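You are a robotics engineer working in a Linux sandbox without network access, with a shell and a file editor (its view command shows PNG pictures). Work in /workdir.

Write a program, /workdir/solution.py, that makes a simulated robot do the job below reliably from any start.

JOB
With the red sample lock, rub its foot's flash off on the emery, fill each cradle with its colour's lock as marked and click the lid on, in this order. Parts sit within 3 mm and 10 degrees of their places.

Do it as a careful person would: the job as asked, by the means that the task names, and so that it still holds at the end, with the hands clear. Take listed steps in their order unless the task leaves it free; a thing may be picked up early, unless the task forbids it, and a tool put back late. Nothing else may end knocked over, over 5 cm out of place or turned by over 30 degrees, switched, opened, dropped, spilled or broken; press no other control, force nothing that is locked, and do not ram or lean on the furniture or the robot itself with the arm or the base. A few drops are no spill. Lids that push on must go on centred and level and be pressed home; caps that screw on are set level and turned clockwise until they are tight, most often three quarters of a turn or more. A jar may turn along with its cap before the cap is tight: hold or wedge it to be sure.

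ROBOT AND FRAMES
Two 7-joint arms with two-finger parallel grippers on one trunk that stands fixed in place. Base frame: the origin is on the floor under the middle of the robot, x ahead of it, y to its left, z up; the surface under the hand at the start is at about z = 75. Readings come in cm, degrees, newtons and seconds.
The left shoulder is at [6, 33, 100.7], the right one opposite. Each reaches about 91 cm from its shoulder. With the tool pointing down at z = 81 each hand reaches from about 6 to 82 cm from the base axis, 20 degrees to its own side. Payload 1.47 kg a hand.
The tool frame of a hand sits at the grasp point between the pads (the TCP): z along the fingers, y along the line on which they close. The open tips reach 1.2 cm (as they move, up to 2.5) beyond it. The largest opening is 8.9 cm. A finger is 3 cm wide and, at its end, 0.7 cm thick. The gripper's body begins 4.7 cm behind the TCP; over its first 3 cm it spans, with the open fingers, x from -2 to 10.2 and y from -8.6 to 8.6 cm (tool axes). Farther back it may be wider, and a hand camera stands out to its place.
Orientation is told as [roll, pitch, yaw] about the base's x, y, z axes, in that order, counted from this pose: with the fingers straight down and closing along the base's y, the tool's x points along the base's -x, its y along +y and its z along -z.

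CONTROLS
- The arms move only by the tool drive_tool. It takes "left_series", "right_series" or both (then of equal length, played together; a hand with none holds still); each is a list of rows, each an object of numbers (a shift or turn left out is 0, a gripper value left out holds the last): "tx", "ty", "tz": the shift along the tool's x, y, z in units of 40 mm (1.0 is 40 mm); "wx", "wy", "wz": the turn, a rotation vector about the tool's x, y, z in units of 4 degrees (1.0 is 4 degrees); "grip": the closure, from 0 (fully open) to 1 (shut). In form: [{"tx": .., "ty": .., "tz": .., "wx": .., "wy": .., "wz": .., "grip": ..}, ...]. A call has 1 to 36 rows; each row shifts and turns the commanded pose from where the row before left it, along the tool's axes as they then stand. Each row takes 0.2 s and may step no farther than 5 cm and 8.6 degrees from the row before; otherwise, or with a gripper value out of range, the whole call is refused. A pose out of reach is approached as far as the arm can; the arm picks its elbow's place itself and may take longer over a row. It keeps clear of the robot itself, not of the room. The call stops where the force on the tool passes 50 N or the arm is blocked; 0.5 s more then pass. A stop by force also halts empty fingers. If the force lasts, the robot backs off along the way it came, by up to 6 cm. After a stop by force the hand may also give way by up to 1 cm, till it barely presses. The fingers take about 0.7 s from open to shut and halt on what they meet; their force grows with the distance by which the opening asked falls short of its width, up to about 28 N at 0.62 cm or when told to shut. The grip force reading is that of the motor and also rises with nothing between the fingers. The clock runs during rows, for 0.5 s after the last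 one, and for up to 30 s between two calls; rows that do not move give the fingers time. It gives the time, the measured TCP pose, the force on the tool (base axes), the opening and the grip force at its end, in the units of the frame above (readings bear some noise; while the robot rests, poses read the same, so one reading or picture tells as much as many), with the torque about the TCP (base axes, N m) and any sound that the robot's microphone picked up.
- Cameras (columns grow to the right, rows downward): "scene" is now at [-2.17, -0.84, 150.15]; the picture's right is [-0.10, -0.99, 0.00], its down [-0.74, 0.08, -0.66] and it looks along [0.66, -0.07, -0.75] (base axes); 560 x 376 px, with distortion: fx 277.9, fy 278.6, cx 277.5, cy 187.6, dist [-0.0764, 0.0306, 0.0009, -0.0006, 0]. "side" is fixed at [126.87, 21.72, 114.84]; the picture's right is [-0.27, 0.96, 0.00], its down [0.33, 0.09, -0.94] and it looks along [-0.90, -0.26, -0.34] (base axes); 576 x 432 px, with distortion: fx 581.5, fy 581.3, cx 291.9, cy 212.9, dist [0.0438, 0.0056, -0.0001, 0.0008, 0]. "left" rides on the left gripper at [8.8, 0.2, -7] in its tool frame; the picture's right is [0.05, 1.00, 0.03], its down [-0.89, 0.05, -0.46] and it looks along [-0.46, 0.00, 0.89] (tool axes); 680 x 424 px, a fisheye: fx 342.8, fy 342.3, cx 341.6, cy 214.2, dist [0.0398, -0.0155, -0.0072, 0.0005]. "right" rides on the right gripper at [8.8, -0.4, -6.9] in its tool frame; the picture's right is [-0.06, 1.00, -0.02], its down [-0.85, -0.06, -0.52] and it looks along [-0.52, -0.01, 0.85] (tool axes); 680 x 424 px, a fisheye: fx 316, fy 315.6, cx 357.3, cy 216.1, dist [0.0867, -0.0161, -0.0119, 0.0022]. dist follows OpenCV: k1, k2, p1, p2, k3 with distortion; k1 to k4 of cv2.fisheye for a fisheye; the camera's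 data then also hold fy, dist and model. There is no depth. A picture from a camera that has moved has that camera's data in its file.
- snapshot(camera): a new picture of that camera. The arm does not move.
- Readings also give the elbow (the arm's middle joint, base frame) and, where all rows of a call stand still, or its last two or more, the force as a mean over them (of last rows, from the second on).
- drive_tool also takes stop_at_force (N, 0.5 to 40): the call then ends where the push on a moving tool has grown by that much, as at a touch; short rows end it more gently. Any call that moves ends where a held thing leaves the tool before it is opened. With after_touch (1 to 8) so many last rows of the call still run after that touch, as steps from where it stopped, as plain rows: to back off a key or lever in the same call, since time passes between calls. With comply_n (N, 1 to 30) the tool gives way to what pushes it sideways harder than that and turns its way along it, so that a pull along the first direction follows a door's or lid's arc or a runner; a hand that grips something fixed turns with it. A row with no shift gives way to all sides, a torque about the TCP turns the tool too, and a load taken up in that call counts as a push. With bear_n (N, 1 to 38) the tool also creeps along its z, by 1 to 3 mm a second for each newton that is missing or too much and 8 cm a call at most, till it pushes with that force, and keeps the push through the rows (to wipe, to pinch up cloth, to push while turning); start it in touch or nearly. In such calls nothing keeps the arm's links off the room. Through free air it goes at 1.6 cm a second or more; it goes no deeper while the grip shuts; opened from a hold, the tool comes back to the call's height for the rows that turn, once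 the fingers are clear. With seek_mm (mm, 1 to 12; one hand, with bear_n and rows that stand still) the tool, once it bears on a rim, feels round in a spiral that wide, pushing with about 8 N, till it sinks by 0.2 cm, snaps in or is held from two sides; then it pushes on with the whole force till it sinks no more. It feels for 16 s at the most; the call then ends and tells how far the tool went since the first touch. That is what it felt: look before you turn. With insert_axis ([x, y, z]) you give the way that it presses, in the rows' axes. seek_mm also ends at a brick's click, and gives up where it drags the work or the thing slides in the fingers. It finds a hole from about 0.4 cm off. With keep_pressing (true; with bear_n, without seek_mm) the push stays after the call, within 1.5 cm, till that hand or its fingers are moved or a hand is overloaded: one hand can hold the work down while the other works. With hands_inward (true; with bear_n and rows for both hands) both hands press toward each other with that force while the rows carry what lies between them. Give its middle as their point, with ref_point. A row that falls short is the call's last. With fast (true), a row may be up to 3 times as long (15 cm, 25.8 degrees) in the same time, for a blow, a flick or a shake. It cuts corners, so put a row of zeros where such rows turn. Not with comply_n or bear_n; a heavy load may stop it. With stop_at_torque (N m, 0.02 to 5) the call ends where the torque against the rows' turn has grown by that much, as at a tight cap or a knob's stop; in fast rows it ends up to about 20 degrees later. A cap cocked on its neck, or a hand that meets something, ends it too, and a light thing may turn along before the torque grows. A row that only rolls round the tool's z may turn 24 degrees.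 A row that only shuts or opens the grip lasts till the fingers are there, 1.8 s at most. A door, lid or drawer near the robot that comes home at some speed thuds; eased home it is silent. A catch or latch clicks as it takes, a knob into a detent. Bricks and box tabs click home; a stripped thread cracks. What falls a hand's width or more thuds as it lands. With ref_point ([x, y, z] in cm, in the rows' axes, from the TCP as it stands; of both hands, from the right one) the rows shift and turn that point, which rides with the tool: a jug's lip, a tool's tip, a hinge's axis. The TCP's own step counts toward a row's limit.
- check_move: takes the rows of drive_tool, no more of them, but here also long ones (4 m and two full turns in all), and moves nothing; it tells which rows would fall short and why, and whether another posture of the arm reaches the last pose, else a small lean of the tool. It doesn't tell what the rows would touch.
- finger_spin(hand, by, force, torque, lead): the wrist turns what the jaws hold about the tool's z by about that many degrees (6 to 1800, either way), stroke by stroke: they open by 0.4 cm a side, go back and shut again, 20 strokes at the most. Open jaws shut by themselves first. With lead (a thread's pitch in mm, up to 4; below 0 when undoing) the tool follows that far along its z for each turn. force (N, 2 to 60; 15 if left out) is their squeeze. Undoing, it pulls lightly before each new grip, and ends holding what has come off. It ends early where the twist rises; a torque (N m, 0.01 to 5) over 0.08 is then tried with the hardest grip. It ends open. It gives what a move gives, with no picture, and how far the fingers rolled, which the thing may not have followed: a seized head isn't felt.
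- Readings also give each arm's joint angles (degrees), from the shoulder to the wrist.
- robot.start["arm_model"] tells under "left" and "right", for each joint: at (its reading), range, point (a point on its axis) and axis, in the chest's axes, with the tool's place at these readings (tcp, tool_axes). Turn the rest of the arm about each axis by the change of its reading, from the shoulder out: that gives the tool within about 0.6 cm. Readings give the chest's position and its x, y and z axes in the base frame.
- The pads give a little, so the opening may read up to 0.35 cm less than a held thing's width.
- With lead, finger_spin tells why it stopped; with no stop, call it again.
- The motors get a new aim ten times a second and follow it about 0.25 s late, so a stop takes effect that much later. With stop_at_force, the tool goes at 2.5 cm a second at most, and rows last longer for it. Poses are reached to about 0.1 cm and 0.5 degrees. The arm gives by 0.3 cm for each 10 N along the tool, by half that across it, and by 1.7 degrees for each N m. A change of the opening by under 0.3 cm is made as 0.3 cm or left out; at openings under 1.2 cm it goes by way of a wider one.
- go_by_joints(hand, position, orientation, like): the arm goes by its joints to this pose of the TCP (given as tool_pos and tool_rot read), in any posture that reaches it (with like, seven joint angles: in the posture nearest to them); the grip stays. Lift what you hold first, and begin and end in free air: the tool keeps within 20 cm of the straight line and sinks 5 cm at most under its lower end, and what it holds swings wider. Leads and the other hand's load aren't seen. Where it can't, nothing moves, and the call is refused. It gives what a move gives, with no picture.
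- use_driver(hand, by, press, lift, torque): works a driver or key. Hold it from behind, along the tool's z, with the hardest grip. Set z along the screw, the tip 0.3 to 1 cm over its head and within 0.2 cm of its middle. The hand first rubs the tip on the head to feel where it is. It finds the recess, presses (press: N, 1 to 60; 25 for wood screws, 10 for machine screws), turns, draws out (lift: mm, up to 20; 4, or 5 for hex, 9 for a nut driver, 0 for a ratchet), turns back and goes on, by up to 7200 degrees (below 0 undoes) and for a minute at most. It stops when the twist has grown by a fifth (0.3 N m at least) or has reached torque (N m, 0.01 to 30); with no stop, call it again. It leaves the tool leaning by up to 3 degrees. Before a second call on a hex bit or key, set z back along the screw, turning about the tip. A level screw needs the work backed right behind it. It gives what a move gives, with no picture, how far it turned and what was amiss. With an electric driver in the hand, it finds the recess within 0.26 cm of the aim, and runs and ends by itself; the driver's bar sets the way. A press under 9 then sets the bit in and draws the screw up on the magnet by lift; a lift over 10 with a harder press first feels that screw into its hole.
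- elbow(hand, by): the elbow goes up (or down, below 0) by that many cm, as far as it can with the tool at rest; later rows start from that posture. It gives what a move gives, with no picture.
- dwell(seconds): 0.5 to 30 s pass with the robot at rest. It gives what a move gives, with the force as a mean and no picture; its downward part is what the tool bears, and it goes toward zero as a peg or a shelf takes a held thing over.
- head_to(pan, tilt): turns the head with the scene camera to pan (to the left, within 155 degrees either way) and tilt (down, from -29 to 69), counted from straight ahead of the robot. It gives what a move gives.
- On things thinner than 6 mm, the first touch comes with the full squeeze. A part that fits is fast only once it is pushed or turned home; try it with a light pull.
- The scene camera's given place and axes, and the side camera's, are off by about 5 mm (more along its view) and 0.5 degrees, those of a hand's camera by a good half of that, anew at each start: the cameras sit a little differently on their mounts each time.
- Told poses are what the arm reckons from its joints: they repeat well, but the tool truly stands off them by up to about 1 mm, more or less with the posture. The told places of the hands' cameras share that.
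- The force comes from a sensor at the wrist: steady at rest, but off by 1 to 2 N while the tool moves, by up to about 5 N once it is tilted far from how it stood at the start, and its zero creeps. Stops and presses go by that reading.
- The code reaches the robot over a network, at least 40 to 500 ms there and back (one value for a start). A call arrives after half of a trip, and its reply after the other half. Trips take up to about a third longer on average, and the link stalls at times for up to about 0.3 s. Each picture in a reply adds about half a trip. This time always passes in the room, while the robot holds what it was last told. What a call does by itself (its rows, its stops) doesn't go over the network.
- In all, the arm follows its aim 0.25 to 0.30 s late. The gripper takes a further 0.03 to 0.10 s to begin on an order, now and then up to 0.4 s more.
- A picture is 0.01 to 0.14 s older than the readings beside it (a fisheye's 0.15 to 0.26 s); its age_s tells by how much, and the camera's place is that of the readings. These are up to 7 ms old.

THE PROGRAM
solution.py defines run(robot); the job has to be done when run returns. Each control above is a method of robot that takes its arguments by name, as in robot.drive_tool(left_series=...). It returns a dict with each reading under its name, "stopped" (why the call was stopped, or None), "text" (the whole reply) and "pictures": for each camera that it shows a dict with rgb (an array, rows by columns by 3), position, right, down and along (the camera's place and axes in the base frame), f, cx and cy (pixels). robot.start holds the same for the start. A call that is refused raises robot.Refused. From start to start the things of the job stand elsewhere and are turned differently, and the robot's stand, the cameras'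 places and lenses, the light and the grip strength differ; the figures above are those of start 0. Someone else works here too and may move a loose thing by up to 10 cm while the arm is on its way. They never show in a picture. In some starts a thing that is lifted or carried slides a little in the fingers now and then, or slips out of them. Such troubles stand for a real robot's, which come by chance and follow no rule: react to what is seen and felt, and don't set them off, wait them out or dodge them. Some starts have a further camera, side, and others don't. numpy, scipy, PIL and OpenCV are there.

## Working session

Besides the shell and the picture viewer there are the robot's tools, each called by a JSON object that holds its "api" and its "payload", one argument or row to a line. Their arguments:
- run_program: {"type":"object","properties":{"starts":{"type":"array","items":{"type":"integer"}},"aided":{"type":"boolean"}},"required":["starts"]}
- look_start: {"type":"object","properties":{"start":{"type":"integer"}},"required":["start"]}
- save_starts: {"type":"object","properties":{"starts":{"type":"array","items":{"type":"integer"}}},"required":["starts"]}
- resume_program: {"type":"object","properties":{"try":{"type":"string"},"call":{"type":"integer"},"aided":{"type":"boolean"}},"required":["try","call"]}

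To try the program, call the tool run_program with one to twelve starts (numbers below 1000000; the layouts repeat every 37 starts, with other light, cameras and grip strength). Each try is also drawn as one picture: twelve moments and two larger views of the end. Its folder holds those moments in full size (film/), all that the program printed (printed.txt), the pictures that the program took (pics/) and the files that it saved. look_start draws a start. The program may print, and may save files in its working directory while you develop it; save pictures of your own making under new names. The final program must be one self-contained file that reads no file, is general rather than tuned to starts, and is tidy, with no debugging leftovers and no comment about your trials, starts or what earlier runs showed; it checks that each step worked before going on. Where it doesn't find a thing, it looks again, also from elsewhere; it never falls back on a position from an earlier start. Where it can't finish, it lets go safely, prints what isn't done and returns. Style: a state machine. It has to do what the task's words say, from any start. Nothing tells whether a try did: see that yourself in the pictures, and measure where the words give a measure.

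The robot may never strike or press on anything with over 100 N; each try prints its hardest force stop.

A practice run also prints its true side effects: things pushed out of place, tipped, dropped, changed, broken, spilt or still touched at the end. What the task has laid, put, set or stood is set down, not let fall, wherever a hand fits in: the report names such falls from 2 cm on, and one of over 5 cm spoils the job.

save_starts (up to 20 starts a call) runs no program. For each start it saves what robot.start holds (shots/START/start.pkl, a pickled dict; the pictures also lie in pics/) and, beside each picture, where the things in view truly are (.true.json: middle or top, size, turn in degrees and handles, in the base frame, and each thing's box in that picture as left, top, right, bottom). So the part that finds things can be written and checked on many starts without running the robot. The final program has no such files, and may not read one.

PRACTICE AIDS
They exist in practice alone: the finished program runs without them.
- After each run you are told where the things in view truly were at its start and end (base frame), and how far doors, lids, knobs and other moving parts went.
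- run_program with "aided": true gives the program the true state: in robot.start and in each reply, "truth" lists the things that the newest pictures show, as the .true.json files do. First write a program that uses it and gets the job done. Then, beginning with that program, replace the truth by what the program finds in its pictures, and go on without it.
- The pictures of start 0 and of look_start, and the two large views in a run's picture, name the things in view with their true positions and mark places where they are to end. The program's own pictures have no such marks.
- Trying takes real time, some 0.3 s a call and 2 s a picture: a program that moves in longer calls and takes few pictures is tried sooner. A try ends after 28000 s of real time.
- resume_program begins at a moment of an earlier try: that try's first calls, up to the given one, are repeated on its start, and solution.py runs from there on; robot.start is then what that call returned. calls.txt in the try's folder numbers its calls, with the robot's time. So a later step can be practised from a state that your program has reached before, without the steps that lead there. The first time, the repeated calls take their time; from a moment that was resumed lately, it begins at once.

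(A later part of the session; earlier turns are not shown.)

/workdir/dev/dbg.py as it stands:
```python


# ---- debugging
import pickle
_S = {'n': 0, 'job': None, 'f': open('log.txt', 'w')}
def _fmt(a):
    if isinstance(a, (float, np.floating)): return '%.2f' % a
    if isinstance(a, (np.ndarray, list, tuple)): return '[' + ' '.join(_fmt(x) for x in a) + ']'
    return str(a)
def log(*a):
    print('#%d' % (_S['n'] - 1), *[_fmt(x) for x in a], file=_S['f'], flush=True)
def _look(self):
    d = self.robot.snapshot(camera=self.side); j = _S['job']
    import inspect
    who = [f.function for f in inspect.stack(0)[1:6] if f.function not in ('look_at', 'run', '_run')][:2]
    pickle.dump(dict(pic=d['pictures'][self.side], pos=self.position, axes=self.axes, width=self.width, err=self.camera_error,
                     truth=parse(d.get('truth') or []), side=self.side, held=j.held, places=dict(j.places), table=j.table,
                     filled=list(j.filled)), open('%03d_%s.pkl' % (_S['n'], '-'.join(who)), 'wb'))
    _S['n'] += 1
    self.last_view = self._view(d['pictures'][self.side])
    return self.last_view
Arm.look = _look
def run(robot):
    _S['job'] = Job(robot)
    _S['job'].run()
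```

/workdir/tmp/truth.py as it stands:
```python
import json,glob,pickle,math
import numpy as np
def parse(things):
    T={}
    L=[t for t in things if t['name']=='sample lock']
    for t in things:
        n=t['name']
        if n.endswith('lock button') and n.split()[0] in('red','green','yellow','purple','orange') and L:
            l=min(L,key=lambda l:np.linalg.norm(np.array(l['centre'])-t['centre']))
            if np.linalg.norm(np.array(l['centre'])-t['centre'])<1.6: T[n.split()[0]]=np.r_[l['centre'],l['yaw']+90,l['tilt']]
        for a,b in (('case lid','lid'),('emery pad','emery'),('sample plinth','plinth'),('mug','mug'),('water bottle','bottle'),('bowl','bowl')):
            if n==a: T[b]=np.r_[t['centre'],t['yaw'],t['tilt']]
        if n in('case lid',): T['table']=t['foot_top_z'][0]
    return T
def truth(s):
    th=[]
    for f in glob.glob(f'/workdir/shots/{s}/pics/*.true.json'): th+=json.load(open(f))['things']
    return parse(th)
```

{"api": "run_program", "payload": {
  "starts": [4,0],
  "aided": true
}}

```text
start 4: the program ran to its end; ended at 699 s after 283 calls; force stops 0; side effects: none; picture: runs/017_start4/film.png
truly, at the start (base frame, cm): sample lock middle [54.3, 45.6, 76.4], turned -55.0 degrees; sample lock middle [43.7, 29.5, 76.4], turned -79.0 degrees; sample lock middle [46.1, 18.5, 76.4], turned -160.0 degrees; sample lock middle [48.8, 47.2, 76.4], turned -139.0 degrees; sample lock middle [44.3, 36.6, 76.4], turned -24.0 degrees; case lid middle [52.7, 9.4, 77.2], turned 102.0 degrees; yellow lock button middle [46.4, 17.4, 76.4], slid to -0.0 (shut 0.0, open 0.4); purple lock button middle [49.5, 46.4, 76.4], slid to -0.0 (shut 0.0, open 0.4); orange lock button middle [44.7, 37.7, 76.4], slid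 to -0.0 (shut 0.0, open 0.4); emery pad middle [50.7, 55.6, 76.5], turned -127.0 degrees; red lock button middle [55.2, 46.2, 76.4], slid to -0.0 (shut 0.0, open 0.4); mug middle [64.9, -8.8, 80.5], turned -139.0 degrees; sample plinth middle [55.5, 34.3, 76.8], turned -42.0 degrees; green lock button middle [44.8, 29.7, 76.4], slid to -0.0 (shut 0.0, open 0.4); lid middle [77.8, -9.5, 96.8], turned 91.0 degrees; bowl middle [74.2, 4.4, 78.2], turned 34.0 degrees
truly, at the end (base frame, cm): sample lock middle [56.5, 34.6, 77.8], turned 138.0 degrees; sample lock middle [52.3, 38.5, 77.8], turned 138.0 degrees; sample lock middle [54.3, 36.7, 77.8], turned 138.0 degrees; sample lock middle [58.5, 32.8, 77.8], turned 138.0 degrees; sample lock middle [60.6, 31.1, 77.8], turned 138.0 degrees; case lid middle [55.8, 34.0, 77.5], turned -42.0 degrees; green lock button middle [51.5, 37.7, 77.8], slid to -0.0 (shut 0.0, open 0.4); emery pad middle [50.7, 55.6, 76.5], turned -127.0 degrees; yellow lock button middle [53.6, 35.8, 77.8], slid to -0.0 (shut 0.0, open 0.4); red lock button middle [55.7, 33.8, 77.8], slid to -0.0 (shut 0.0, open 0.4); sample plinth middle [55.8, 34.0, 76.8], turned -42.0 degrees; purple lock button middle [57.8, 31.9, 77.8], slid to -0.0 (shut 0.0, open 0.4); orange lock button middle [59.9, 30.3, 77.8], slid to -0.0 (shut 0.0, open 0.4)
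truly, parts that move: yellow lock button slides from 0 (shut) to 4 (open) mm: -0 at the start, -0 to -0 on the way, -0 at the end; purple lock button slides from 0 (shut) to 4 (open) mm: -0 at the start, -0 to -0 on the way, -0 at the end; orange lock button slides from 0 (shut) to 4 (open) mm: -0 at the start, -0 to -0 on the way, -0 at the end; red lock button slides from 0 (shut) to 4 (open) mm: -0 at the start, -0 to -0 on the way, -0 at the end; green lock button slides from 0 (shut) to 4 (open) mm: -0 at the start, -0 to -0 on the way, -0 at the end; cord lock button slides from 0 (shut) to 4 (open) mm: -0 at the start, -0 to -0 on the way, -0 at the end

start 0: the program crashed; ended at 760 s after 398 calls; force stops 0; side effects: case lid is still touched; picture: runs/017_start0/film.png
truly, at the start (base frame, cm): sample lock middle [72.7, 15.4, 75.5], turned -62.0 degrees; sample lock middle [63.9, -7.4, 75.5], turned -120.0 degrees; sample lock middle [67.3, 3.6, 75.5], turned -180.0 degrees; sample lock middle [70.9, 7.5, 75.5], turned -125.0 degrees; sample lock middle [61.3, 1.8, 75.5], turned -38.0 degrees; case lid middle [53.4, -16.0, 76.3], turned -88.0 degrees; green lock button middle [64.9, -8.0, 75.5], slid to -0.0 (shut 0.0, open 0.4); orange lock button middle [62.0, 2.7, 75.5], slid to -0.0 (shut 0.0, open 0.4); mug middle [55.4, -37.9, 79.7], turned -157.0 degrees; yellow lock button middle [67.3, 2.4, 75.5], slid to -0.0 (shut 0.0, open 0.4); lid middle [64.7, -48.6, 96.0], turned 83.0 degrees; sample plinth middle [75.9, -2.7, 75.9], turned -125.0 degrees; purple lock button middle [71.8, 6.9, 75.5], slid to -0.0 (shut 0.0, open 0.4); cord lock button middle [80.7, -17.2, 75.5], slid to -0.0 (shut 0.0, open 0.4); bowl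 middle [71.8, -38.8, 77.1], turned 60.0 degrees; water bottle middle [64.7, -48.6, 85.6], turned 83.0 degrees
truly, at the end (base frame, cm): sample lock middle [83.0, 0.8, 76.9], turned 64.0 degrees; sample lock middle [85.3, 6.0, 76.9], turned 67.0 degrees; sample lock middle [84.3, 3.5, 76.9], turned 67.0 degrees; sample lock middle [82.0, -1.8, 76.9], turned 67.0 degrees; sample lock middle [80.8, -4.4, 76.9], turned 67.0 degrees; case lid middle [76.0, -2.7, 78.6], turned 55.0 degrees; orange lock button middle [79.8, -3.9, 76.9], slid to -0.0 (shut 0.0, open 0.4); purple lock button middle [80.9, -1.3, 76.9], slid to -0.0 (shut 0.0, open 0.4); red lock button middle [82.0, 1.3, 76.9], slid to -0.0 (shut 0.0, open 0.4); sample plinth middle [82.2, 1.2, 75.9], turned -113.0 degrees; yellow lock button middle [83.2, 4.0, 76.9], slid to -0.0 (shut 0.0, open 0.4); green lock button middle [84.3, 6.5, 76.9], slid to -0.0 (shut 0.0, open 0.4); springless cord lock middle [88.4, -5.3, 75.5], turned 23.0 degrees; cord lock button middle [87.4, -9.2, 75.5], slid to -0.0 (shut 0.0, open 0.4); blocked cord lock middle [87.4, -10.3, 75.5], turned -179.0 degrees; cord lock button middle [89.4, -4.9, 75.5], slid to -0.0 (shut 0.0, open 0.4)
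truly, parts that move: green lock button slides from 0 (shut) to 4 (open) mm: -0 at the start, -0 to -0 on the way, -0 at the end; orange lock button slides from 0 (shut) to 4 (open) mm: -0 at the start, -0 to -0 on the way, -0 at the end; yellow lock button slides from 0 (shut) to 4 (open) mm: -0 at the start, -0 to -0 on the way, -0 at the end; purple lock button slides from 0 (shut) to 4 (open) mm: -0 at the start, -0 to -0 on the way, -0 at the end; cord lock button slides from 0 (shut) to 4 (open) mm: -0 at the start, -0 to -0 on the way, -0 at the end; red lock button slides from 0 (shut) to 4 (open) mm: -0 at the start, -0 to -0 on the way, -0 at the end
Traceback (most recent call last):
  File "solution.py", line 1164, in run
    _S['job'].run()
    ~~~~~~~~~~~~~^^
  File "solution.py", line 1121, in run
    state = state()
  File "solution.py", line 1091, in cover
    height = self.lower(goals()[way], 1.2)
  File "solution.py", line 775, in lower
    self.arm.approach(position + UP * gap, axes)
    ~~~~~~~~~~~~~~~~~^^^^^^^^^^^^^^^^^^^^^^^^^^^
  File "solution.py", line 553, in approach
    raise Setback('something is in the way')
<run_path>.Setback: something is in the way
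```

```bash
cd /workdir && cat mk.sh && wc -l src/*.py dev/*.py && cat src/a_geo.py src/b_view.py
```

```text
#!/bin/sh
# dev build: sources + debugging hooks
(cat src/*.py; echo; echo; sed -n '/^def parse/,/^    return T/p' tmp/truth.py; cat dev/dbg.py) > solution.py
python3 -m py_compile solution.py
   90 src/a_geo.py
  185 src/b_view.py
  139 src/c_fit.py
  169 src/d_arm.py
  208 src/e_bench.py
  334 src/f_job.py
   48 dev/base0.py
   23 dev/cam0.py
   25 dev/dbg.py
   30 dev/e1.py
   21 dev/e10.py
   19 dev/e11.py
   23 dev/e2.py
   14 dev/e3.py
   32 dev/e4.py
   31 dev/e5.py
   20 dev/e6.py
   31 dev/e7.py
   25 dev/e8.py
   21 dev/e9.py
   37 dev/fit0.py
   42 dev/kin0.py
   14 dev/mont.py
 1581 total
"""Rub the flash off the red lock, fill the plinth's cradles and click the lid on.

Lengths are in cm and angles in degrees. A thing's "place" is (x, y, z, yaw): the middle of its
underside and the way its long axis points (a lock's: toward its button).
"""
import copy
import itertools
import math

import cv2
import numpy as np
from scipy import linalg, ndimage
from scipy.optimize import linear_sum_assignment
from scipy.spatial import ConvexHull
from scipy.spatial.transform import Rotation

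UP = np.array([0.0, 0.0, 1.0])
TOOL_DOWN = np.diag([-1.0, 1.0, -1.0])
ROUGH_TABLE = 75.0

# Each colour's usual hue, and the mix of R, G and B in which it stands out from a pale ground.
HUES = {'red': 0, 'orange': 23, 'yellow': 52, 'green': 136, 'purple': 256}
MIXES = {'red': (1, -.6, -.4), 'orange': (1, 0, -1), 'yellow': (.5, .5, -1),
         'green': (-.8, 1, -.2), 'purple': (.1, -1, .9)}

SIZES = {'plinth': (16.0, 5.4, 2.6), 'lid': (16.0, 5.4, 2.7), 'emery': (12.0, 7.0, 1.4),
         **{colour: (2.3, 1.05, 1.05) for colour in HUES}}
LOCK_RADIUS = 0.525
LOCK_DRUMS = ((-1.15, 0.47, LOCK_RADIUS), (0.47, 0.93, 0.39), (0.93, 1.15, 0.49))  # from, to, radius
CRADLE_PITCH, CRADLE_Y = 2.8, 0.6
DECK, SEAT, CRADLE_TOP = 0.92, 1.45, 1.9  # heights over the table
LID_HOME = 0.3  # the height of the lid's rim on the plinth

NARROW, WIDE = 1.9, 7.4  # openings for a lock and for the lid
HOVER = 4.0
RUB_TILT, RUB_FORCE = 73, 6


# ---------------------------------------------------------------- geometry

def turn(axis, degrees):
    return Rotation.from_euler(axis, degrees, degrees=True).as_matrix()


def downward(yaw, tilt=0.0):
    """Tool axes with the fingers down; a positive tilt raises the camera's side."""
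    return turn('z', yaw) @ TOOL_DOWN @ turn('y', tilt)


def angle_between(axes, other):
    return math.degrees(Rotation.from_matrix(axes.T @ other).magnitude())


def wrap(degrees, period=360):
    return (degrees + period / 2) % period - period / 2


def heading(vector):
    return math.degrees(math.atan2(vector[1], vector[0]))


def to_world(place, points):
    return np.asarray(points, float) @ turn('z', place[3]).T + place[:3]


def to_local(place, points):
    return (np.asarray(points, float) - place[:3]) @ turn('z', place[3])


def box(xs, ys, zs):
    return np.array(list(itertools.product(xs, ys, zs)), float)


def tip_length(width):
    """How far the fingertips reach beyond the TCP at this opening."""
    return math.sqrt(5.5 ** 2 - (width / 2 - 0.9) ** 2) - 3.004


def footprint(name, place, count=2):
    """A grid of points over the ground that a thing stands on."""
    shares = np.linspace(-0.5, 0.5, count)
    return to_world(place, box(shares, shares, [0]) * SIZES[name])


def gap_to(name, place, points):
    """Level distance of points from a thing's footprint."""
    beyond = np.abs(to_local(place, points)[..., :2]) - np.array(SIZES[name][:2]) / 2
    return np.linalg.norm(np.maximum(beyond, 0), axis=-1)


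# ---------------------------------------------------------------- pictures

class View:
    """One picture of a hand's fisheye camera."""

    def __init__(self, picture, tool_pos, tool_axes, width):
        self.rgb = np.asarray(picture['rgb'], np.float32)
        self.origin = np.array(picture['position'], float)
        self.axes = Rotation.from_matrix(
            np.array([picture['right'], picture['down'], picture['along']], float).T).as_matrix()
        self.focal = np.array([picture['f'], picture['fy']])
        self.centre = np.array([picture['cx'], picture['cy']])
        self.lens = np.r_[picture['dist'][3::-1], 1.0]
        self.tool_pos, self.tool_axes, self.width = tool_pos, tool_axes, width
        self.open = self._open_pixels(width)
        self._balance()

    def _open_pixels(self, width):
        """Where the picture shows the room: inside the lens's circle and off the fingers."""
        mask = np.zeros(self.rgb.shape[:2], np.uint8)
        cv2.circle(mask, tuple(self.centre.astype(int).tolist()), int(1.05 * self.focal[0]), 1, -1)
        mask[:3], mask[-3:], mask[:, :3], mask[:, -3:] = 0, 0, 0, 0
        for side in (-1, 1):
            for ys, zs in (((-0.1, 0.9), (0, tip_length(width) + 0.1)), ((-0.1, 1.5), (-3, tip_length(width) - 1.5)),
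                           ((-0.3, 3.5), (-6, tip_length(width) - 4.3))):
                corners = box((-1.6, 0, 1.7), side * (width / 2 + np.array(ys)), np.linspace(*zs, 3))
                pixels = self.project(corners @ self.tool_axes.T + self.tool_pos)
                cv2.fillConvexPoly(mask, cv2.convexHull(pixels.round().astype(np.int32)), 0)
        return cv2.erode(mask, np.ones((9, 9), np.uint8))

    def _balance(self):
        """Scale the colours so that the pale cloth reads about (1, 1, 1) whatever the light."""
        pixels = self.rgb[self.open > 0][::7]
        pale = pixels[pixels.mean(1) >= np.percentile(pixels.mean(1), 35)]
        unclipped = pale[pale.max(1) < 250]
        cast = np.median(unclipped if len(unclipped) > 0.1 * len(pale) else pale, axis=0) + 1
        white = cast / cast.mean() * (np.percentile(pale.mean(1), 60) + 1)
        self.rgb = np.minimum(self.rgb / white, 255 / white.max()).astype(np.float32)

    def corrected(self, error):
        """This view with the camera shifted and turned along its own axes."""
        view = copy.copy(self)
        view.origin = self.origin + self.axes @ error[:3]
        view.axes = self.axes @ Rotation.from_rotvec(np.radians(error[3:])).as_matrix()
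        return view

    def from_tool(self):
        """This view in the tool's frame, the fingers included."""
        view = copy.copy(self)
        view.origin, view.axes = (self.origin - self.tool_pos) @ self.tool_axes, self.tool_axes.T @ self.axes
        view.open = np.pad(np.ones_like(self.open)[4:-4, 4:-4], 4)
        return view

    def project(self, points):
        local = (np.asarray(points, float) - self.origin) @ self.axes
        radius = np.hypot(local[..., 0], local[..., 1]) + 1e-12
        angle = np.minimum(np.arctan2(radius, local[..., 2]), 1.4)
        scale = angle * np.polyval(self.lens, angle * angle) / radius
        return local[..., :2] * scale[..., None] * self.focal + self.centre

    def shows(self, pixels):
        return ndimage.map_coordinates(self.open, [pixels[..., 1], pixels[..., 0]], order=0) > 0

    def sample(self, points):
        """The colours at a grid of points in the room, and which of them are in view."""
        pixels = self.project(points).astype(np.float32)
        return cv2.remap(self.rgb, pixels, None, cv2.INTER_LINEAR), self.shows(pixels)


class Plan:
    """A view laid out on a level plane, as if seen from above: rows along y, columns along x."""

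    def __init__(self, view, z, cells):
        height = view.origin[2] - z
        middle = view.origin[:2] + view.axes[:2, 2] * height * 0.7
        self.cell = 3.2 * height / cells
        self.corner, self.z = middle - self.cell * cells / 2, z
        steps = np.arange(cells) * self.cell
        xs, ys = np.meshgrid(self.corner[0] + steps, self.corner[1] + steps)
        self.rgb, self.seen = view.sample(np.dstack([xs, ys, np.full_like(xs, z)]))

    def point(self, column, row):
        return np.r_[self.corner + self.cell * np.array([column, row]), self.z]


def colour_patches(view, z):
    """The vivid patches about as big as a lock or a cradle, as (hue, place, length, width)."""
    plan = Plan(view, z, 720)
    hue, saturation, value = cv2.split(cv2.cvtColor(cv2.GaussianBlur(plan.rgb, (0, 0), 1), cv2.COLOR_RGB2HSV))
    vivid = (saturation > np.where(np.abs(hue - 200) < 110, 0.28, 0.38)) & (saturation * value > 0.1) & plan.seen
    seam = np.zeros_like(vivid)
    for axis in (0, 1):
        seam |= (np.abs(wrap(np.roll(hue, 2, axis) - np.roll(hue, -2, axis))) > 16) \
            & np.roll(vivid, 2, axis) & np.roll(vivid, -2, axis)
    labels, _ = ndimage.label(ndimage.binary_opening(ndimage.binary_fill_holes(vivid & ~seam)))
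    patches = []
    for label, window in enumerate(ndimage.find_objects(labels), 1):
        inside = labels[window] == label
        if 0.7 < inside.sum() * plan.cell ** 2 < 10:
            cells = np.argwhere(inside)[:, ::-1] + [window[1].start, window[0].start]
            spread, axes = np.linalg.eigh(np.cov(cells.T))
            width, length = np.sqrt(12 * np.abs(spread)) * plan.cell
            place = np.r_[plan.point(*cells.mean(0)), heading(axes[:, 1])]
            mean = plan.rgb[window][inside].mean(0)[None, None]
            patches.append((float(cv2.cvtColor(mean, cv2.COLOR_RGB2HSV)[0, 0, 0]), place, length, width))
    return patches


def lettering(view, place):
    """How much fine print there is along the plinth's -y side."""
    xs, ys = np.meshgrid(np.arange(-5, 5, 0.05), np.arange(-1.9, -1.3, 0.05))
    rgb, seen = view.sample(to_world(place, np.dstack([xs, ys, np.full_like(xs, DECK)])))
    line = rgb.max(2).mean(0)
    fine = ndimage.gaussian_filter1d(line, 1) - ndimage.gaussian_filter1d(line, 4)
    return np.median(np.abs(fine) * seen.all(0) * (np.ptp(rgb, axis=2).max(0) < 0.25))


def spot_plinth(view, table):
    """Both ways to read the row of cradles, as (the plinth's place, the colours along its +x)."""
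    cradles = [(hue, place[:2]) for hue, place, length, width in colour_patches(view, table + 1.5)
               if 2.4 < length < 5 and 1.0 < width < 3]
    readings = []
    for (_, first), (_, last) in itertools.permutations(cradles, 2):
        hues = [hue for spot in np.linspace(first, last, 5) for hue, middle in cradles
                if np.linalg.norm(middle - spot) < 0.7]
        if len(hues) == 5 and abs(np.linalg.norm(last - first) / (4 * CRADLE_PITCH) - 1) < 0.15:
            _, matches = linear_sum_assignment(wrap(np.subtract.outer(hues, list(HUES.values()))) ** 2)
            place = np.r_[(first + last) / 2, table, heading(last - first)]
            place[:3] = to_world(place, [0, -CRADLE_Y, 0])
            readings.append((place, [list(HUES)[match] for match in matches]))
    return readings


def spot_locks(view, table):
    """The hues and rough places (either way round) of what looks like a coloured lock lying free."""
    ring = 2.2 * turn('z', np.arange(0, 360, 15)[:, None])[:, :, 0]
    locks = []
    for hue, place, length, width in colour_patches(view, table + LOCK_RADIUS):
        around, seen = view.sample((place[:3] + ring)[None])
        free = (seen & (around.min(2) > 0.35) & (np.ptp(around, axis=2) < 0.25)).mean() > 0.5
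        steep = np.linalg.norm((place[:3] - view.origin)[:2]) < 1.3 * (view.origin[2] - table)
        if 1.6 < length < 3.3 and 0.7 < width < 1.7 and free and steep:
            locks.append((hue, place - [0, 0, LOCK_RADIUS, 0]))
    return locks


def spot_block(view, table, name):
    """The place of the lid or the emery: a block of its size, darker than the cloth on all four sides."""
    length, width, height = SIZES[name]
    plan = Plan(view, table + 0.7 * height, int(9 * (view.origin[2] - table)))
    shade = np.log(np.clip(plan.rgb, 0.2, 1.05))
    blueness = shade[..., 2] - shade[..., 0]
    cloth = plan.seen & (shade.min(2) > -0.45)
    if name == 'lid':
        inside = np.clip((blueness - 0.02) / 0.1, 0, 1) * (blueness < 0.6) * (shade[..., 0] < -0.1)
    else:
        inside = np.clip((-shade[..., 2] - 0.2) / 0.25, 0, 1) * (cv2.blur(blueness, (3, 3)) < 0.05)
    inside = (inside * plan.seen * (shade.min(2) > -1.5)).astype(np.float32)
    outside = (np.where(plan.seen, cloth * (1 - inside), 0.3)).astype(np.float32)
    reach = int(0.65 * length / plan.cell)
    grid = np.dstack(np.meshgrid(*[np.arange(-reach, reach + 1) * plan.cell] * 2))
    best, place = 0, None
    for yaw in range(0, 180, 5):
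        along, across = np.moveaxis(grid @ turn('z', yaw)[:2, :2], 2, 0)
        beside, abreast = np.abs(along) < length / 2 - 0.3, np.abs(across) < width / 2 - 0.3
        strips = [abreast & (np.abs(sign * along - length / 2 - 1.1) < 0.6) for sign in (-1, 1)]
        strips += [beside & (np.abs(sign * across - width / 2 - 1.1) < 0.6) for sign in (-1, 1)]
        means = [cv2.filter2D(image, -1, zone / zone.sum(), borderType=cv2.BORDER_CONSTANT)
                 for image, zone in zip([inside] + [outside] * 4, [beside & abreast] + strips)]
        score = means[0] ** 2 * (np.min(means[1:], axis=0) + np.mean(means[1:], axis=0)) / 2
        _, top, _, cell = cv2.minMaxLoc(cv2.GaussianBlur(score, (0, 0), 1))
        if top > best:
            best, place = top, np.r_[plan.point(*cell)[:2], table, yaw]
    return place, best


def flash_left(view, place):
    """How much paler a red lock's foot is, at its rim and middle, than the plastic of its barrel."""
    circle = turn('x', np.arange(0, 360, 15)[:, None])[:, :, 1]
    foot = np.array([circle * radius + [-1.18, 0, LOCK_RADIUS] for radius in (0.05, 0.15, 0.25, 0.33, 0.4)])
    barrel = box(np.linspace(-0.8, 0.3, 12), (-0.3, 0.3), [0.93])[None]
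    pale = [rgb[..., 1] / rgb[..., 0] for rgb, _ in (view.sample(to_world(place, part)) for part in (foot, barrel))]
    return np.percentile(pale[0], 75) - np.median(pale[1])
```

```bash
cd /workdir && cat src/c_fit.py src/d_arm.py
```

```text
# ---------------------------------------------------------------- fitting shapes to outlines
# A shape is a list of convex parts: (corners, colour mix). A part with no mix only hides others.

def solve(misses, values, tolerance):
    """Gauss-Newton steps that give little weight to misses beyond the tolerance."""
    for _ in range(5):
        now = misses(values)
        slopes = np.transpose([misses(values + step) - now for step in np.eye(len(values)) * 1e-4]) * 1e4
        weights = 1 / np.hypot(1, now / tolerance)
        values = values - np.linalg.lstsq(slopes * weights[:, None], now * weights, rcond=None)[0]
    return values


def lock_shape(mix, place=np.zeros(4)):
    circle = turn('x', np.arange(0, 360, 18)[:, None])[:, :, 1]
    return [(to_world(place, np.vstack([circle * radius + [x, 0, LOCK_RADIUS] for x in ends])), mix)
            for *ends, radius in LOCK_DRUMS]


def seat(index):
    """The place of a lock in this cradle, in the plinth's frame."""
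    return np.array([(index - 2) * CRADLE_PITCH, CRADLE_Y, SEAT, -90])


def plinth_shape(order, filled):
    shape = []
    for index, colour in enumerate(order):
        for ys, zs in (((-1.55, 1.55), (DECK, 1.72)), ((-1.55, -1.35), (1.72, CRADLE_TOP)),
                       ((1.35, 1.55), (1.72, CRADLE_TOP))):
            shape.append((box((-0.725, 0.725), ys, zs) + seat(index)[:3] * [1, 1, 0], MIXES[colour]))
        if colour in filled:
            shape += lock_shape(None, seat(index))
    return shape


def lid_shape():
    return [(box((-0.5, 0.5), (-0.5, 0.5), (0, 1)) * SIZES['lid'], (-2.5, 0.3, 1.5))]


def finger_shape(width):
    """Each finger's pad, plate and rib, and the knuckle that hides their roots."""
    dark = (-0.4, -0.4, -0.4)
    parts = ((1.43, (0, 0.19), (-3.5, -0.17), dark), (1.6, (0.19, 0.69), (-3.5, -0.26), dark),
             (0.7, (0.69, 1.43), (-3.5, -1.055), dark), (1.6, (-0.15, 1.45), (-6, -3.2), None))
    return [(box((-half, half), side * (width / 2 + np.array(ys)), tip_length(width) + np.array(zs)), mix)
            for side in (-1, 1) for half, ys, zs, mix in parts]


def outline(view, shape, place):
    """Points on the shape's outline (in its own frame), their outward normals in the picture, their mixes."""
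    eye = to_local(place, view.origin)
    facing = Rotation.align_vectors([-eye], [UP])[0].as_matrix()

    def flat(points):
        local = (points - eye) @ facing
        return local[:, :2] / local[:, 2:] * view.focal[0]

    hulls = [ConvexHull(flat(corners)) for corners, _ in shape]
    found = []
    for (corners, mix), hull in zip(shape, hulls):
        if mix is None:
            continue
        ring = np.r_[hull.vertices, hull.vertices[0]]
        run = np.r_[0, np.cumsum(np.linalg.norm(np.diff(hull.points[ring], axis=0), axis=1))]
        marks = np.arange(1, run[-1] - 0.1, 2.0)
        points, ahead = (np.transpose([np.interp(marks + step, run, column) for column in corners[ring].T])
                         for step in (0, 0.01))
        just_outside = flat(points) + (flat(ahead) - flat(points))[:, ::-1] * [150, -150]
        free = np.ones(len(points), bool)
        for other in hulls:
            free &= (just_outside @ other.equations[:, :2].T + other.equations[:, 2]).max(1) > 0
        along = view.project(to_world(place, ahead)) - view.project(to_world(place, points))
        normals = along[:, ::-1] * [1, -1] / np.linalg.norm(along, axis=1, keepdims=True)
        found.append(np.c_[points, normals, np.tile(mix, (len(points), 1))][free])
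    return np.split(np.vstack(found), [3, 5], axis=1)


class Edges:
    """The edges that a picture has within `reach` pixels of a shape's outline."""

    def __init__(self, view, shape, place, reach):
        points, normals, mixes = outline(view, shape, place)
        pixels = view.project(to_world(place, points))
        steps = np.arange(-reach - 1, reach + 1.1, 0.5)
        across = (pixels[:, None] + normals[:, None] * steps[:, None]).astype(np.float32)
        profiles = (cv2.remap(view.rgb, across, None, cv2.INTER_LINEAR) * mixes[:, None]).sum(2)
        falls = -2 * ndimage.gaussian_filter1d(profiles, 1.4, axis=1, order=1, mode='nearest')
        peaks = falls[:, 2:-2].argmax(1) + 2
        before, top, after = (falls[np.arange(len(peaks)), peaks + step] for step in (-1, 0, 1))
        offsets = steps[peaks] + np.clip((before - after) / (before - 2 * top + after - 1e-9), -1, 1) / 4
        shown = view.shows(pixels)
        good = shown & (top > 0.03) & (top >= before) & (top >= after)
        self.points, self.normals = points[good], normals[good]
        self.pixels = (pixels + normals * offsets[:, None])[good]
        self.expected = (normals.T * np.where(shown, 1, 0.15)) @ normals

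    def misses(self, view, place):
        return ((view.project(to_world(place, self.points)) - self.pixels) * self.normals).sum(1)

    def support(self, view, place):
        """The share of the outline that the edges bear out, in the direction where it is least."""
        if len(self.points) < 15:
            return 0.0
        misses = self.misses(view, place)
        close = np.exp(-(misses - np.clip(np.median(misses), -1, 1)) ** 2)
        return linalg.eigvalsh((self.normals.T * close) @ self.normals, self.expected)[0]


def fit_shape(view, shape, place, reaches=(8, 5, 3, 2), free_height=False):
    """Refine a place; also gives the picture's support for it."""
    free = np.diag([1.0, 1.0, float(free_height), 10.0])
    for reach in reaches:
        edges = Edges(view, shape, place, reach)
        # The fifth unknown is how far blur draws all edges inward.
        step = solve(lambda step: np.r_[edges.misses(view, place + free @ step[:4]) - step[4], step],
                     np.zeros(5), reach / 3)
        place = place + free @ step[:4]
    return place, edges.support(view, place)


def fit_lock(view, colour, rough):
    """A lock's place, the support for it, and its lead over the other way round."""
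    fits = [fit_shape(view, lock_shape(MIXES[colour]), rough + [0, 0, 0, flip]) for flip in (0, 180)]
    (_, worse), (place, support) = sorted(fits, key=lambda fit: fit[1])
    return place, support, support - worse


def fit_camera(views):
    """How a camera sits off its told place, from the fingers in its pictures; and the support."""
    error, origin = np.zeros(6), np.zeros(4)
    views = [view.from_tool() for view in views]
    for reach in (22, 16, 10, 6, 4, 2):
        edges = [Edges(view.corrected(error), finger_shape(view.width), origin, reach) for view in views]
        error = solve(lambda error: np.concatenate(
            [found.misses(view.corrected(error), origin) for view, found in zip(views, edges)]
            + [np.repeat(error * [0.2, 0.2, 0.2, 1, 1, 1], 100)]), error, reach / 3)
    return error, min(found.support(view.corrected(error), origin) for view, found in zip(views, edges))


# ---------------------------------------------------------------- arms

class Setback(Exception):
    """A step did not work; the state machine decides what to do about it."""


class Chain:
    """An arm's kinematics, for many postures at once (joint angles in radians)."""

    def __init__(self, start, side):
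        model, chest = start['arm_model'][side], np.array(start['chest axes']).T
        self.at = np.radians(model['at'])
        self.low, self.high = np.radians(np.array(model['range']) + [14, -14]).T
        self.low[3] = math.radians(46)  # keeps the elbow short of straight
        self.points = np.array(model['point']) @ chest.T + start['chest position']
        self.axes = np.array(model['axis']) @ chest.T
        self.tcp = chest @ model['tcp'] + start['chest position']
        self.tool = Rotation.from_matrix(chest @ np.array(model['tool_axes']).T).as_matrix()
        self.shoulder = self.points[0]

    def forward(self, joints):
        """The TCP, the tool's axes, and each joint's point and axis."""
        spin, shift, points, axes = np.eye(3)[None], np.zeros((len(joints), 3)), [], []
        for point, axis, angle in zip(self.points, self.axes, (joints - self.at).T):
            points.append(spin @ point + shift)
            spin = spin @ Rotation.from_rotvec(np.outer(angle, axis)).as_matrix()
            axes.append(spin @ axis)
            shift = points[-1] - spin @ point
        return spin @ self.tcp + shift, spin @ self.tool, np.stack(points, 1), np.stack(axes, 1)

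    def inverse(self, positions, orientations):
        """Elbow-up postures for these poses, and which of them reach well within the joints' ranges."""
        joints = np.tile(np.radians([0, 20, 0, 90, 0, 70, 0]), (len(positions), 1))
        offsets = positions - self.shoulder
        joints[:, 0] = np.arctan2(offsets[:, 1], offsets[:, 0]) * np.sign(self.axes[0, 2])
        moving = [0, 1, 3, 4, 5, 6]
        for count in range(24):
            tcp, tool, points, axes = self.forward(joints)
            if count == 0:
                rest = tool.transpose(0, 2, 1) @ orientations
                roll = np.arctan2(rest[:, 1, 0] - rest[:, 0, 1], rest[:, 0, 0] + rest[:, 1, 1])
                joints[:, 6] = roll * np.sign(self.axes[6] @ self.tool[:, 2])
                continue
            miss = np.c_[(positions - tcp) / 30,
                         Rotation.from_matrix(orientations @ tool.transpose(0, 2, 1)).as_rotvec()]
            rates = np.concatenate([np.cross(axes, tcp[:, None] - points) / 30, axes], 2)[:, moving]
            step = np.linalg.solve(rates @ rates.transpose(0, 2, 1) + 2e-3 * np.eye(6), rates @ miss[..., None])[..., 0]
            joints[:, moving] += step * np.minimum(1, 0.4 / (np.abs(step).max(1, keepdims=True) + 1e-9))
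            joints[:, :6] = np.clip(joints[:, :6], self.low[:6], self.high[:6])
            joints[:, 6] = wrap(joints[:, 6], 2 * np.pi)
        return joints, (np.linalg.norm(miss, axis=1) < 2e-3) & (np.abs(joints[:, 6]) < self.high[6])

    def balls(self, joints, width):
        """Middles and radii of balls that stand for the arm; the first six are the fingertips."""
        half = width / 2
        hand = np.r_[box((-1.5, 0, 1.5), (-half - 0.7, half + 0.7), [tip_length(width)]),
                     box((-1.5, 1.5), (-half - 1.5, half + 1.5), [-1]),
                     box((-2, 2), (-half - 4.2, half + 4.2), [-4.7]),
                     box((-3.7, 3.7), (-6, 0, 6), [-8.5]), box((7.5, 10.5), (-2.5, 2.5), [-6]),
                     box([12], (-2.5, 2.5), [-10]), box([-6], (-2, 0, 2), (-8.5, -10.5, -12.5))]
        wrist = box([0], [0], (-15, -19, -23, -27))
        tcp, tool, points, _ = self.forward(joints)
        middles = np.concatenate([np.r_[hand, wrist] @ tool.transpose(0, 2, 1) + tcp[:, None],
                                  np.linspace(points[:, 5], points[:, 3], 4, axis=1)], 1)
        return middles, np.r_[np.zeros(len(hand)), np.full(4, 4.6), np.full(4, 6.5)]


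class Arm:
    """One arm's readings and plain moves. `readings` is shared by both arms."""

    def __init__(self, robot, side, readings):
        self.robot, self.side, self.readings = robot, side, readings
        self.chain = Chain(robot.start, side)
        self.camera_error, self.calibrated = np.zeros(6), False
        self.last_view = self._view(robot.start['pictures'][side])

    @property
    def position(self):
        return np.array(self.readings[self.side + '_tool_pos'], float)

    @property
    def axes(self):
        return turn('xyz', self.readings[self.side + '_tool_rot']) @ TOOL_DOWN

    @property
    def joints(self):
        return np.radians(self.readings[self.side + '_joint angles'])

    @property
    def width(self):
        return self.readings[self.side + '_width']

    @property
    def force(self):
        return np.array(self.readings[self.side + '_wrist_force'], float)

    def drive(self, rows, **options):
        for first in range(0, len(rows), 36):
            reply = self.robot.drive_tool(**{self.side + '_series': rows[first:first + 36]}, **options)
            self.readings.update(reply)
            if reply['stopped']:
                break
        return reply

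    def rows(self, poses, step):
        """Rows that lead from the present pose through these poses."""
        rows, here, axes = [], self.position, self.axes
        for position, orientation in poses:
            spin = Rotation.from_matrix(axes.T @ orientation).as_rotvec()
            count = math.ceil(max(np.linalg.norm(position - here) / step, angle_between(axes, orientation) / 8, 1))
            for _ in range(count):
                values = np.r_[axes.T @ (position - here), np.degrees(spin)] / count / 4
                rows.append(dict(zip(('tx', 'ty', 'tz', 'wx', 'wy', 'wz'), values.tolist())))
                axes = axes @ Rotation.from_rotvec(spin / count).as_matrix()
            here = position
        return rows

    def is_at(self, position, axes, cm, degrees):
        return np.linalg.norm(self.position - position) < cm and angle_between(self.axes, axes) < degrees

    def follow(self, poses, step=3.5):
        reply = self.drive(self.rows(poses, step))
        if reply['stopped'] or not self.is_at(*poses[-1], 1.0, 4):
            raise Setback(f"the {self.side} hand fell short: {reply['stopped']}")

    def move(self, position, axes=None, step=2.0):
        self.follow([(position, self.axes if axes is None else axes)], step)

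    def settle(self, position, axes):
        """Go to a pose nearby as exactly as the arm can."""
        for _ in range(2):
            if not self.is_at(position, axes, 0.04, 0.2):
                self.move(position, axes)

    def approach(self, position, axes):
        """Come straight down to a pose, stopping at anything in the way."""
        self.settle(np.r_[position[:2], self.position[2]], axes)
        if self.drive(self.rows([(position, axes)], 0.4), stop_at_force=5)['stopped']:
            raise Setback('something is in the way')
        self.settle(position, axes)

    def touch(self, depth, force=2.5):
        """Sink by up to `depth`; tells whether something was met."""
        return bool(self.drive(self.rows([(self.position - UP * depth, self.axes)], 0.07),
                               stop_at_force=force)['stopped'])

    def bear(self, rows, force, **options):
        """Play rows while pushing straight down."""
        return self.drive(rows, bear_n=force, insert_axis=(self.axes.T @ -UP).tolist(), **options)

    def open_to(self, width):
        if abs(self.width - width) > 0.15:
            self.drive([{'grip': 1 - width / 8.89}])

    def jump(self, position, axes):
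        """Go by the joints, high over the table, into the elbow-up posture."""
        joints, _ = self.chain.inverse(position[None], axes[None])
        angles = Rotation.from_matrix(axes @ TOOL_DOWN).as_euler('xyz', degrees=True)
        self.readings.update(self.robot.go_by_joints(hand=self.side, position=position.tolist(),
                                                     orientation=angles.tolist(), like=np.degrees(joints[0]).tolist()))

    def _view(self, picture):
        return View(picture, self.position, self.axes, self.width).corrected(self.camera_error)

    def look(self):
        self.last_view = self._view(self.robot.snapshot(camera=self.side)['pictures'][self.side])
        return self.last_view
```

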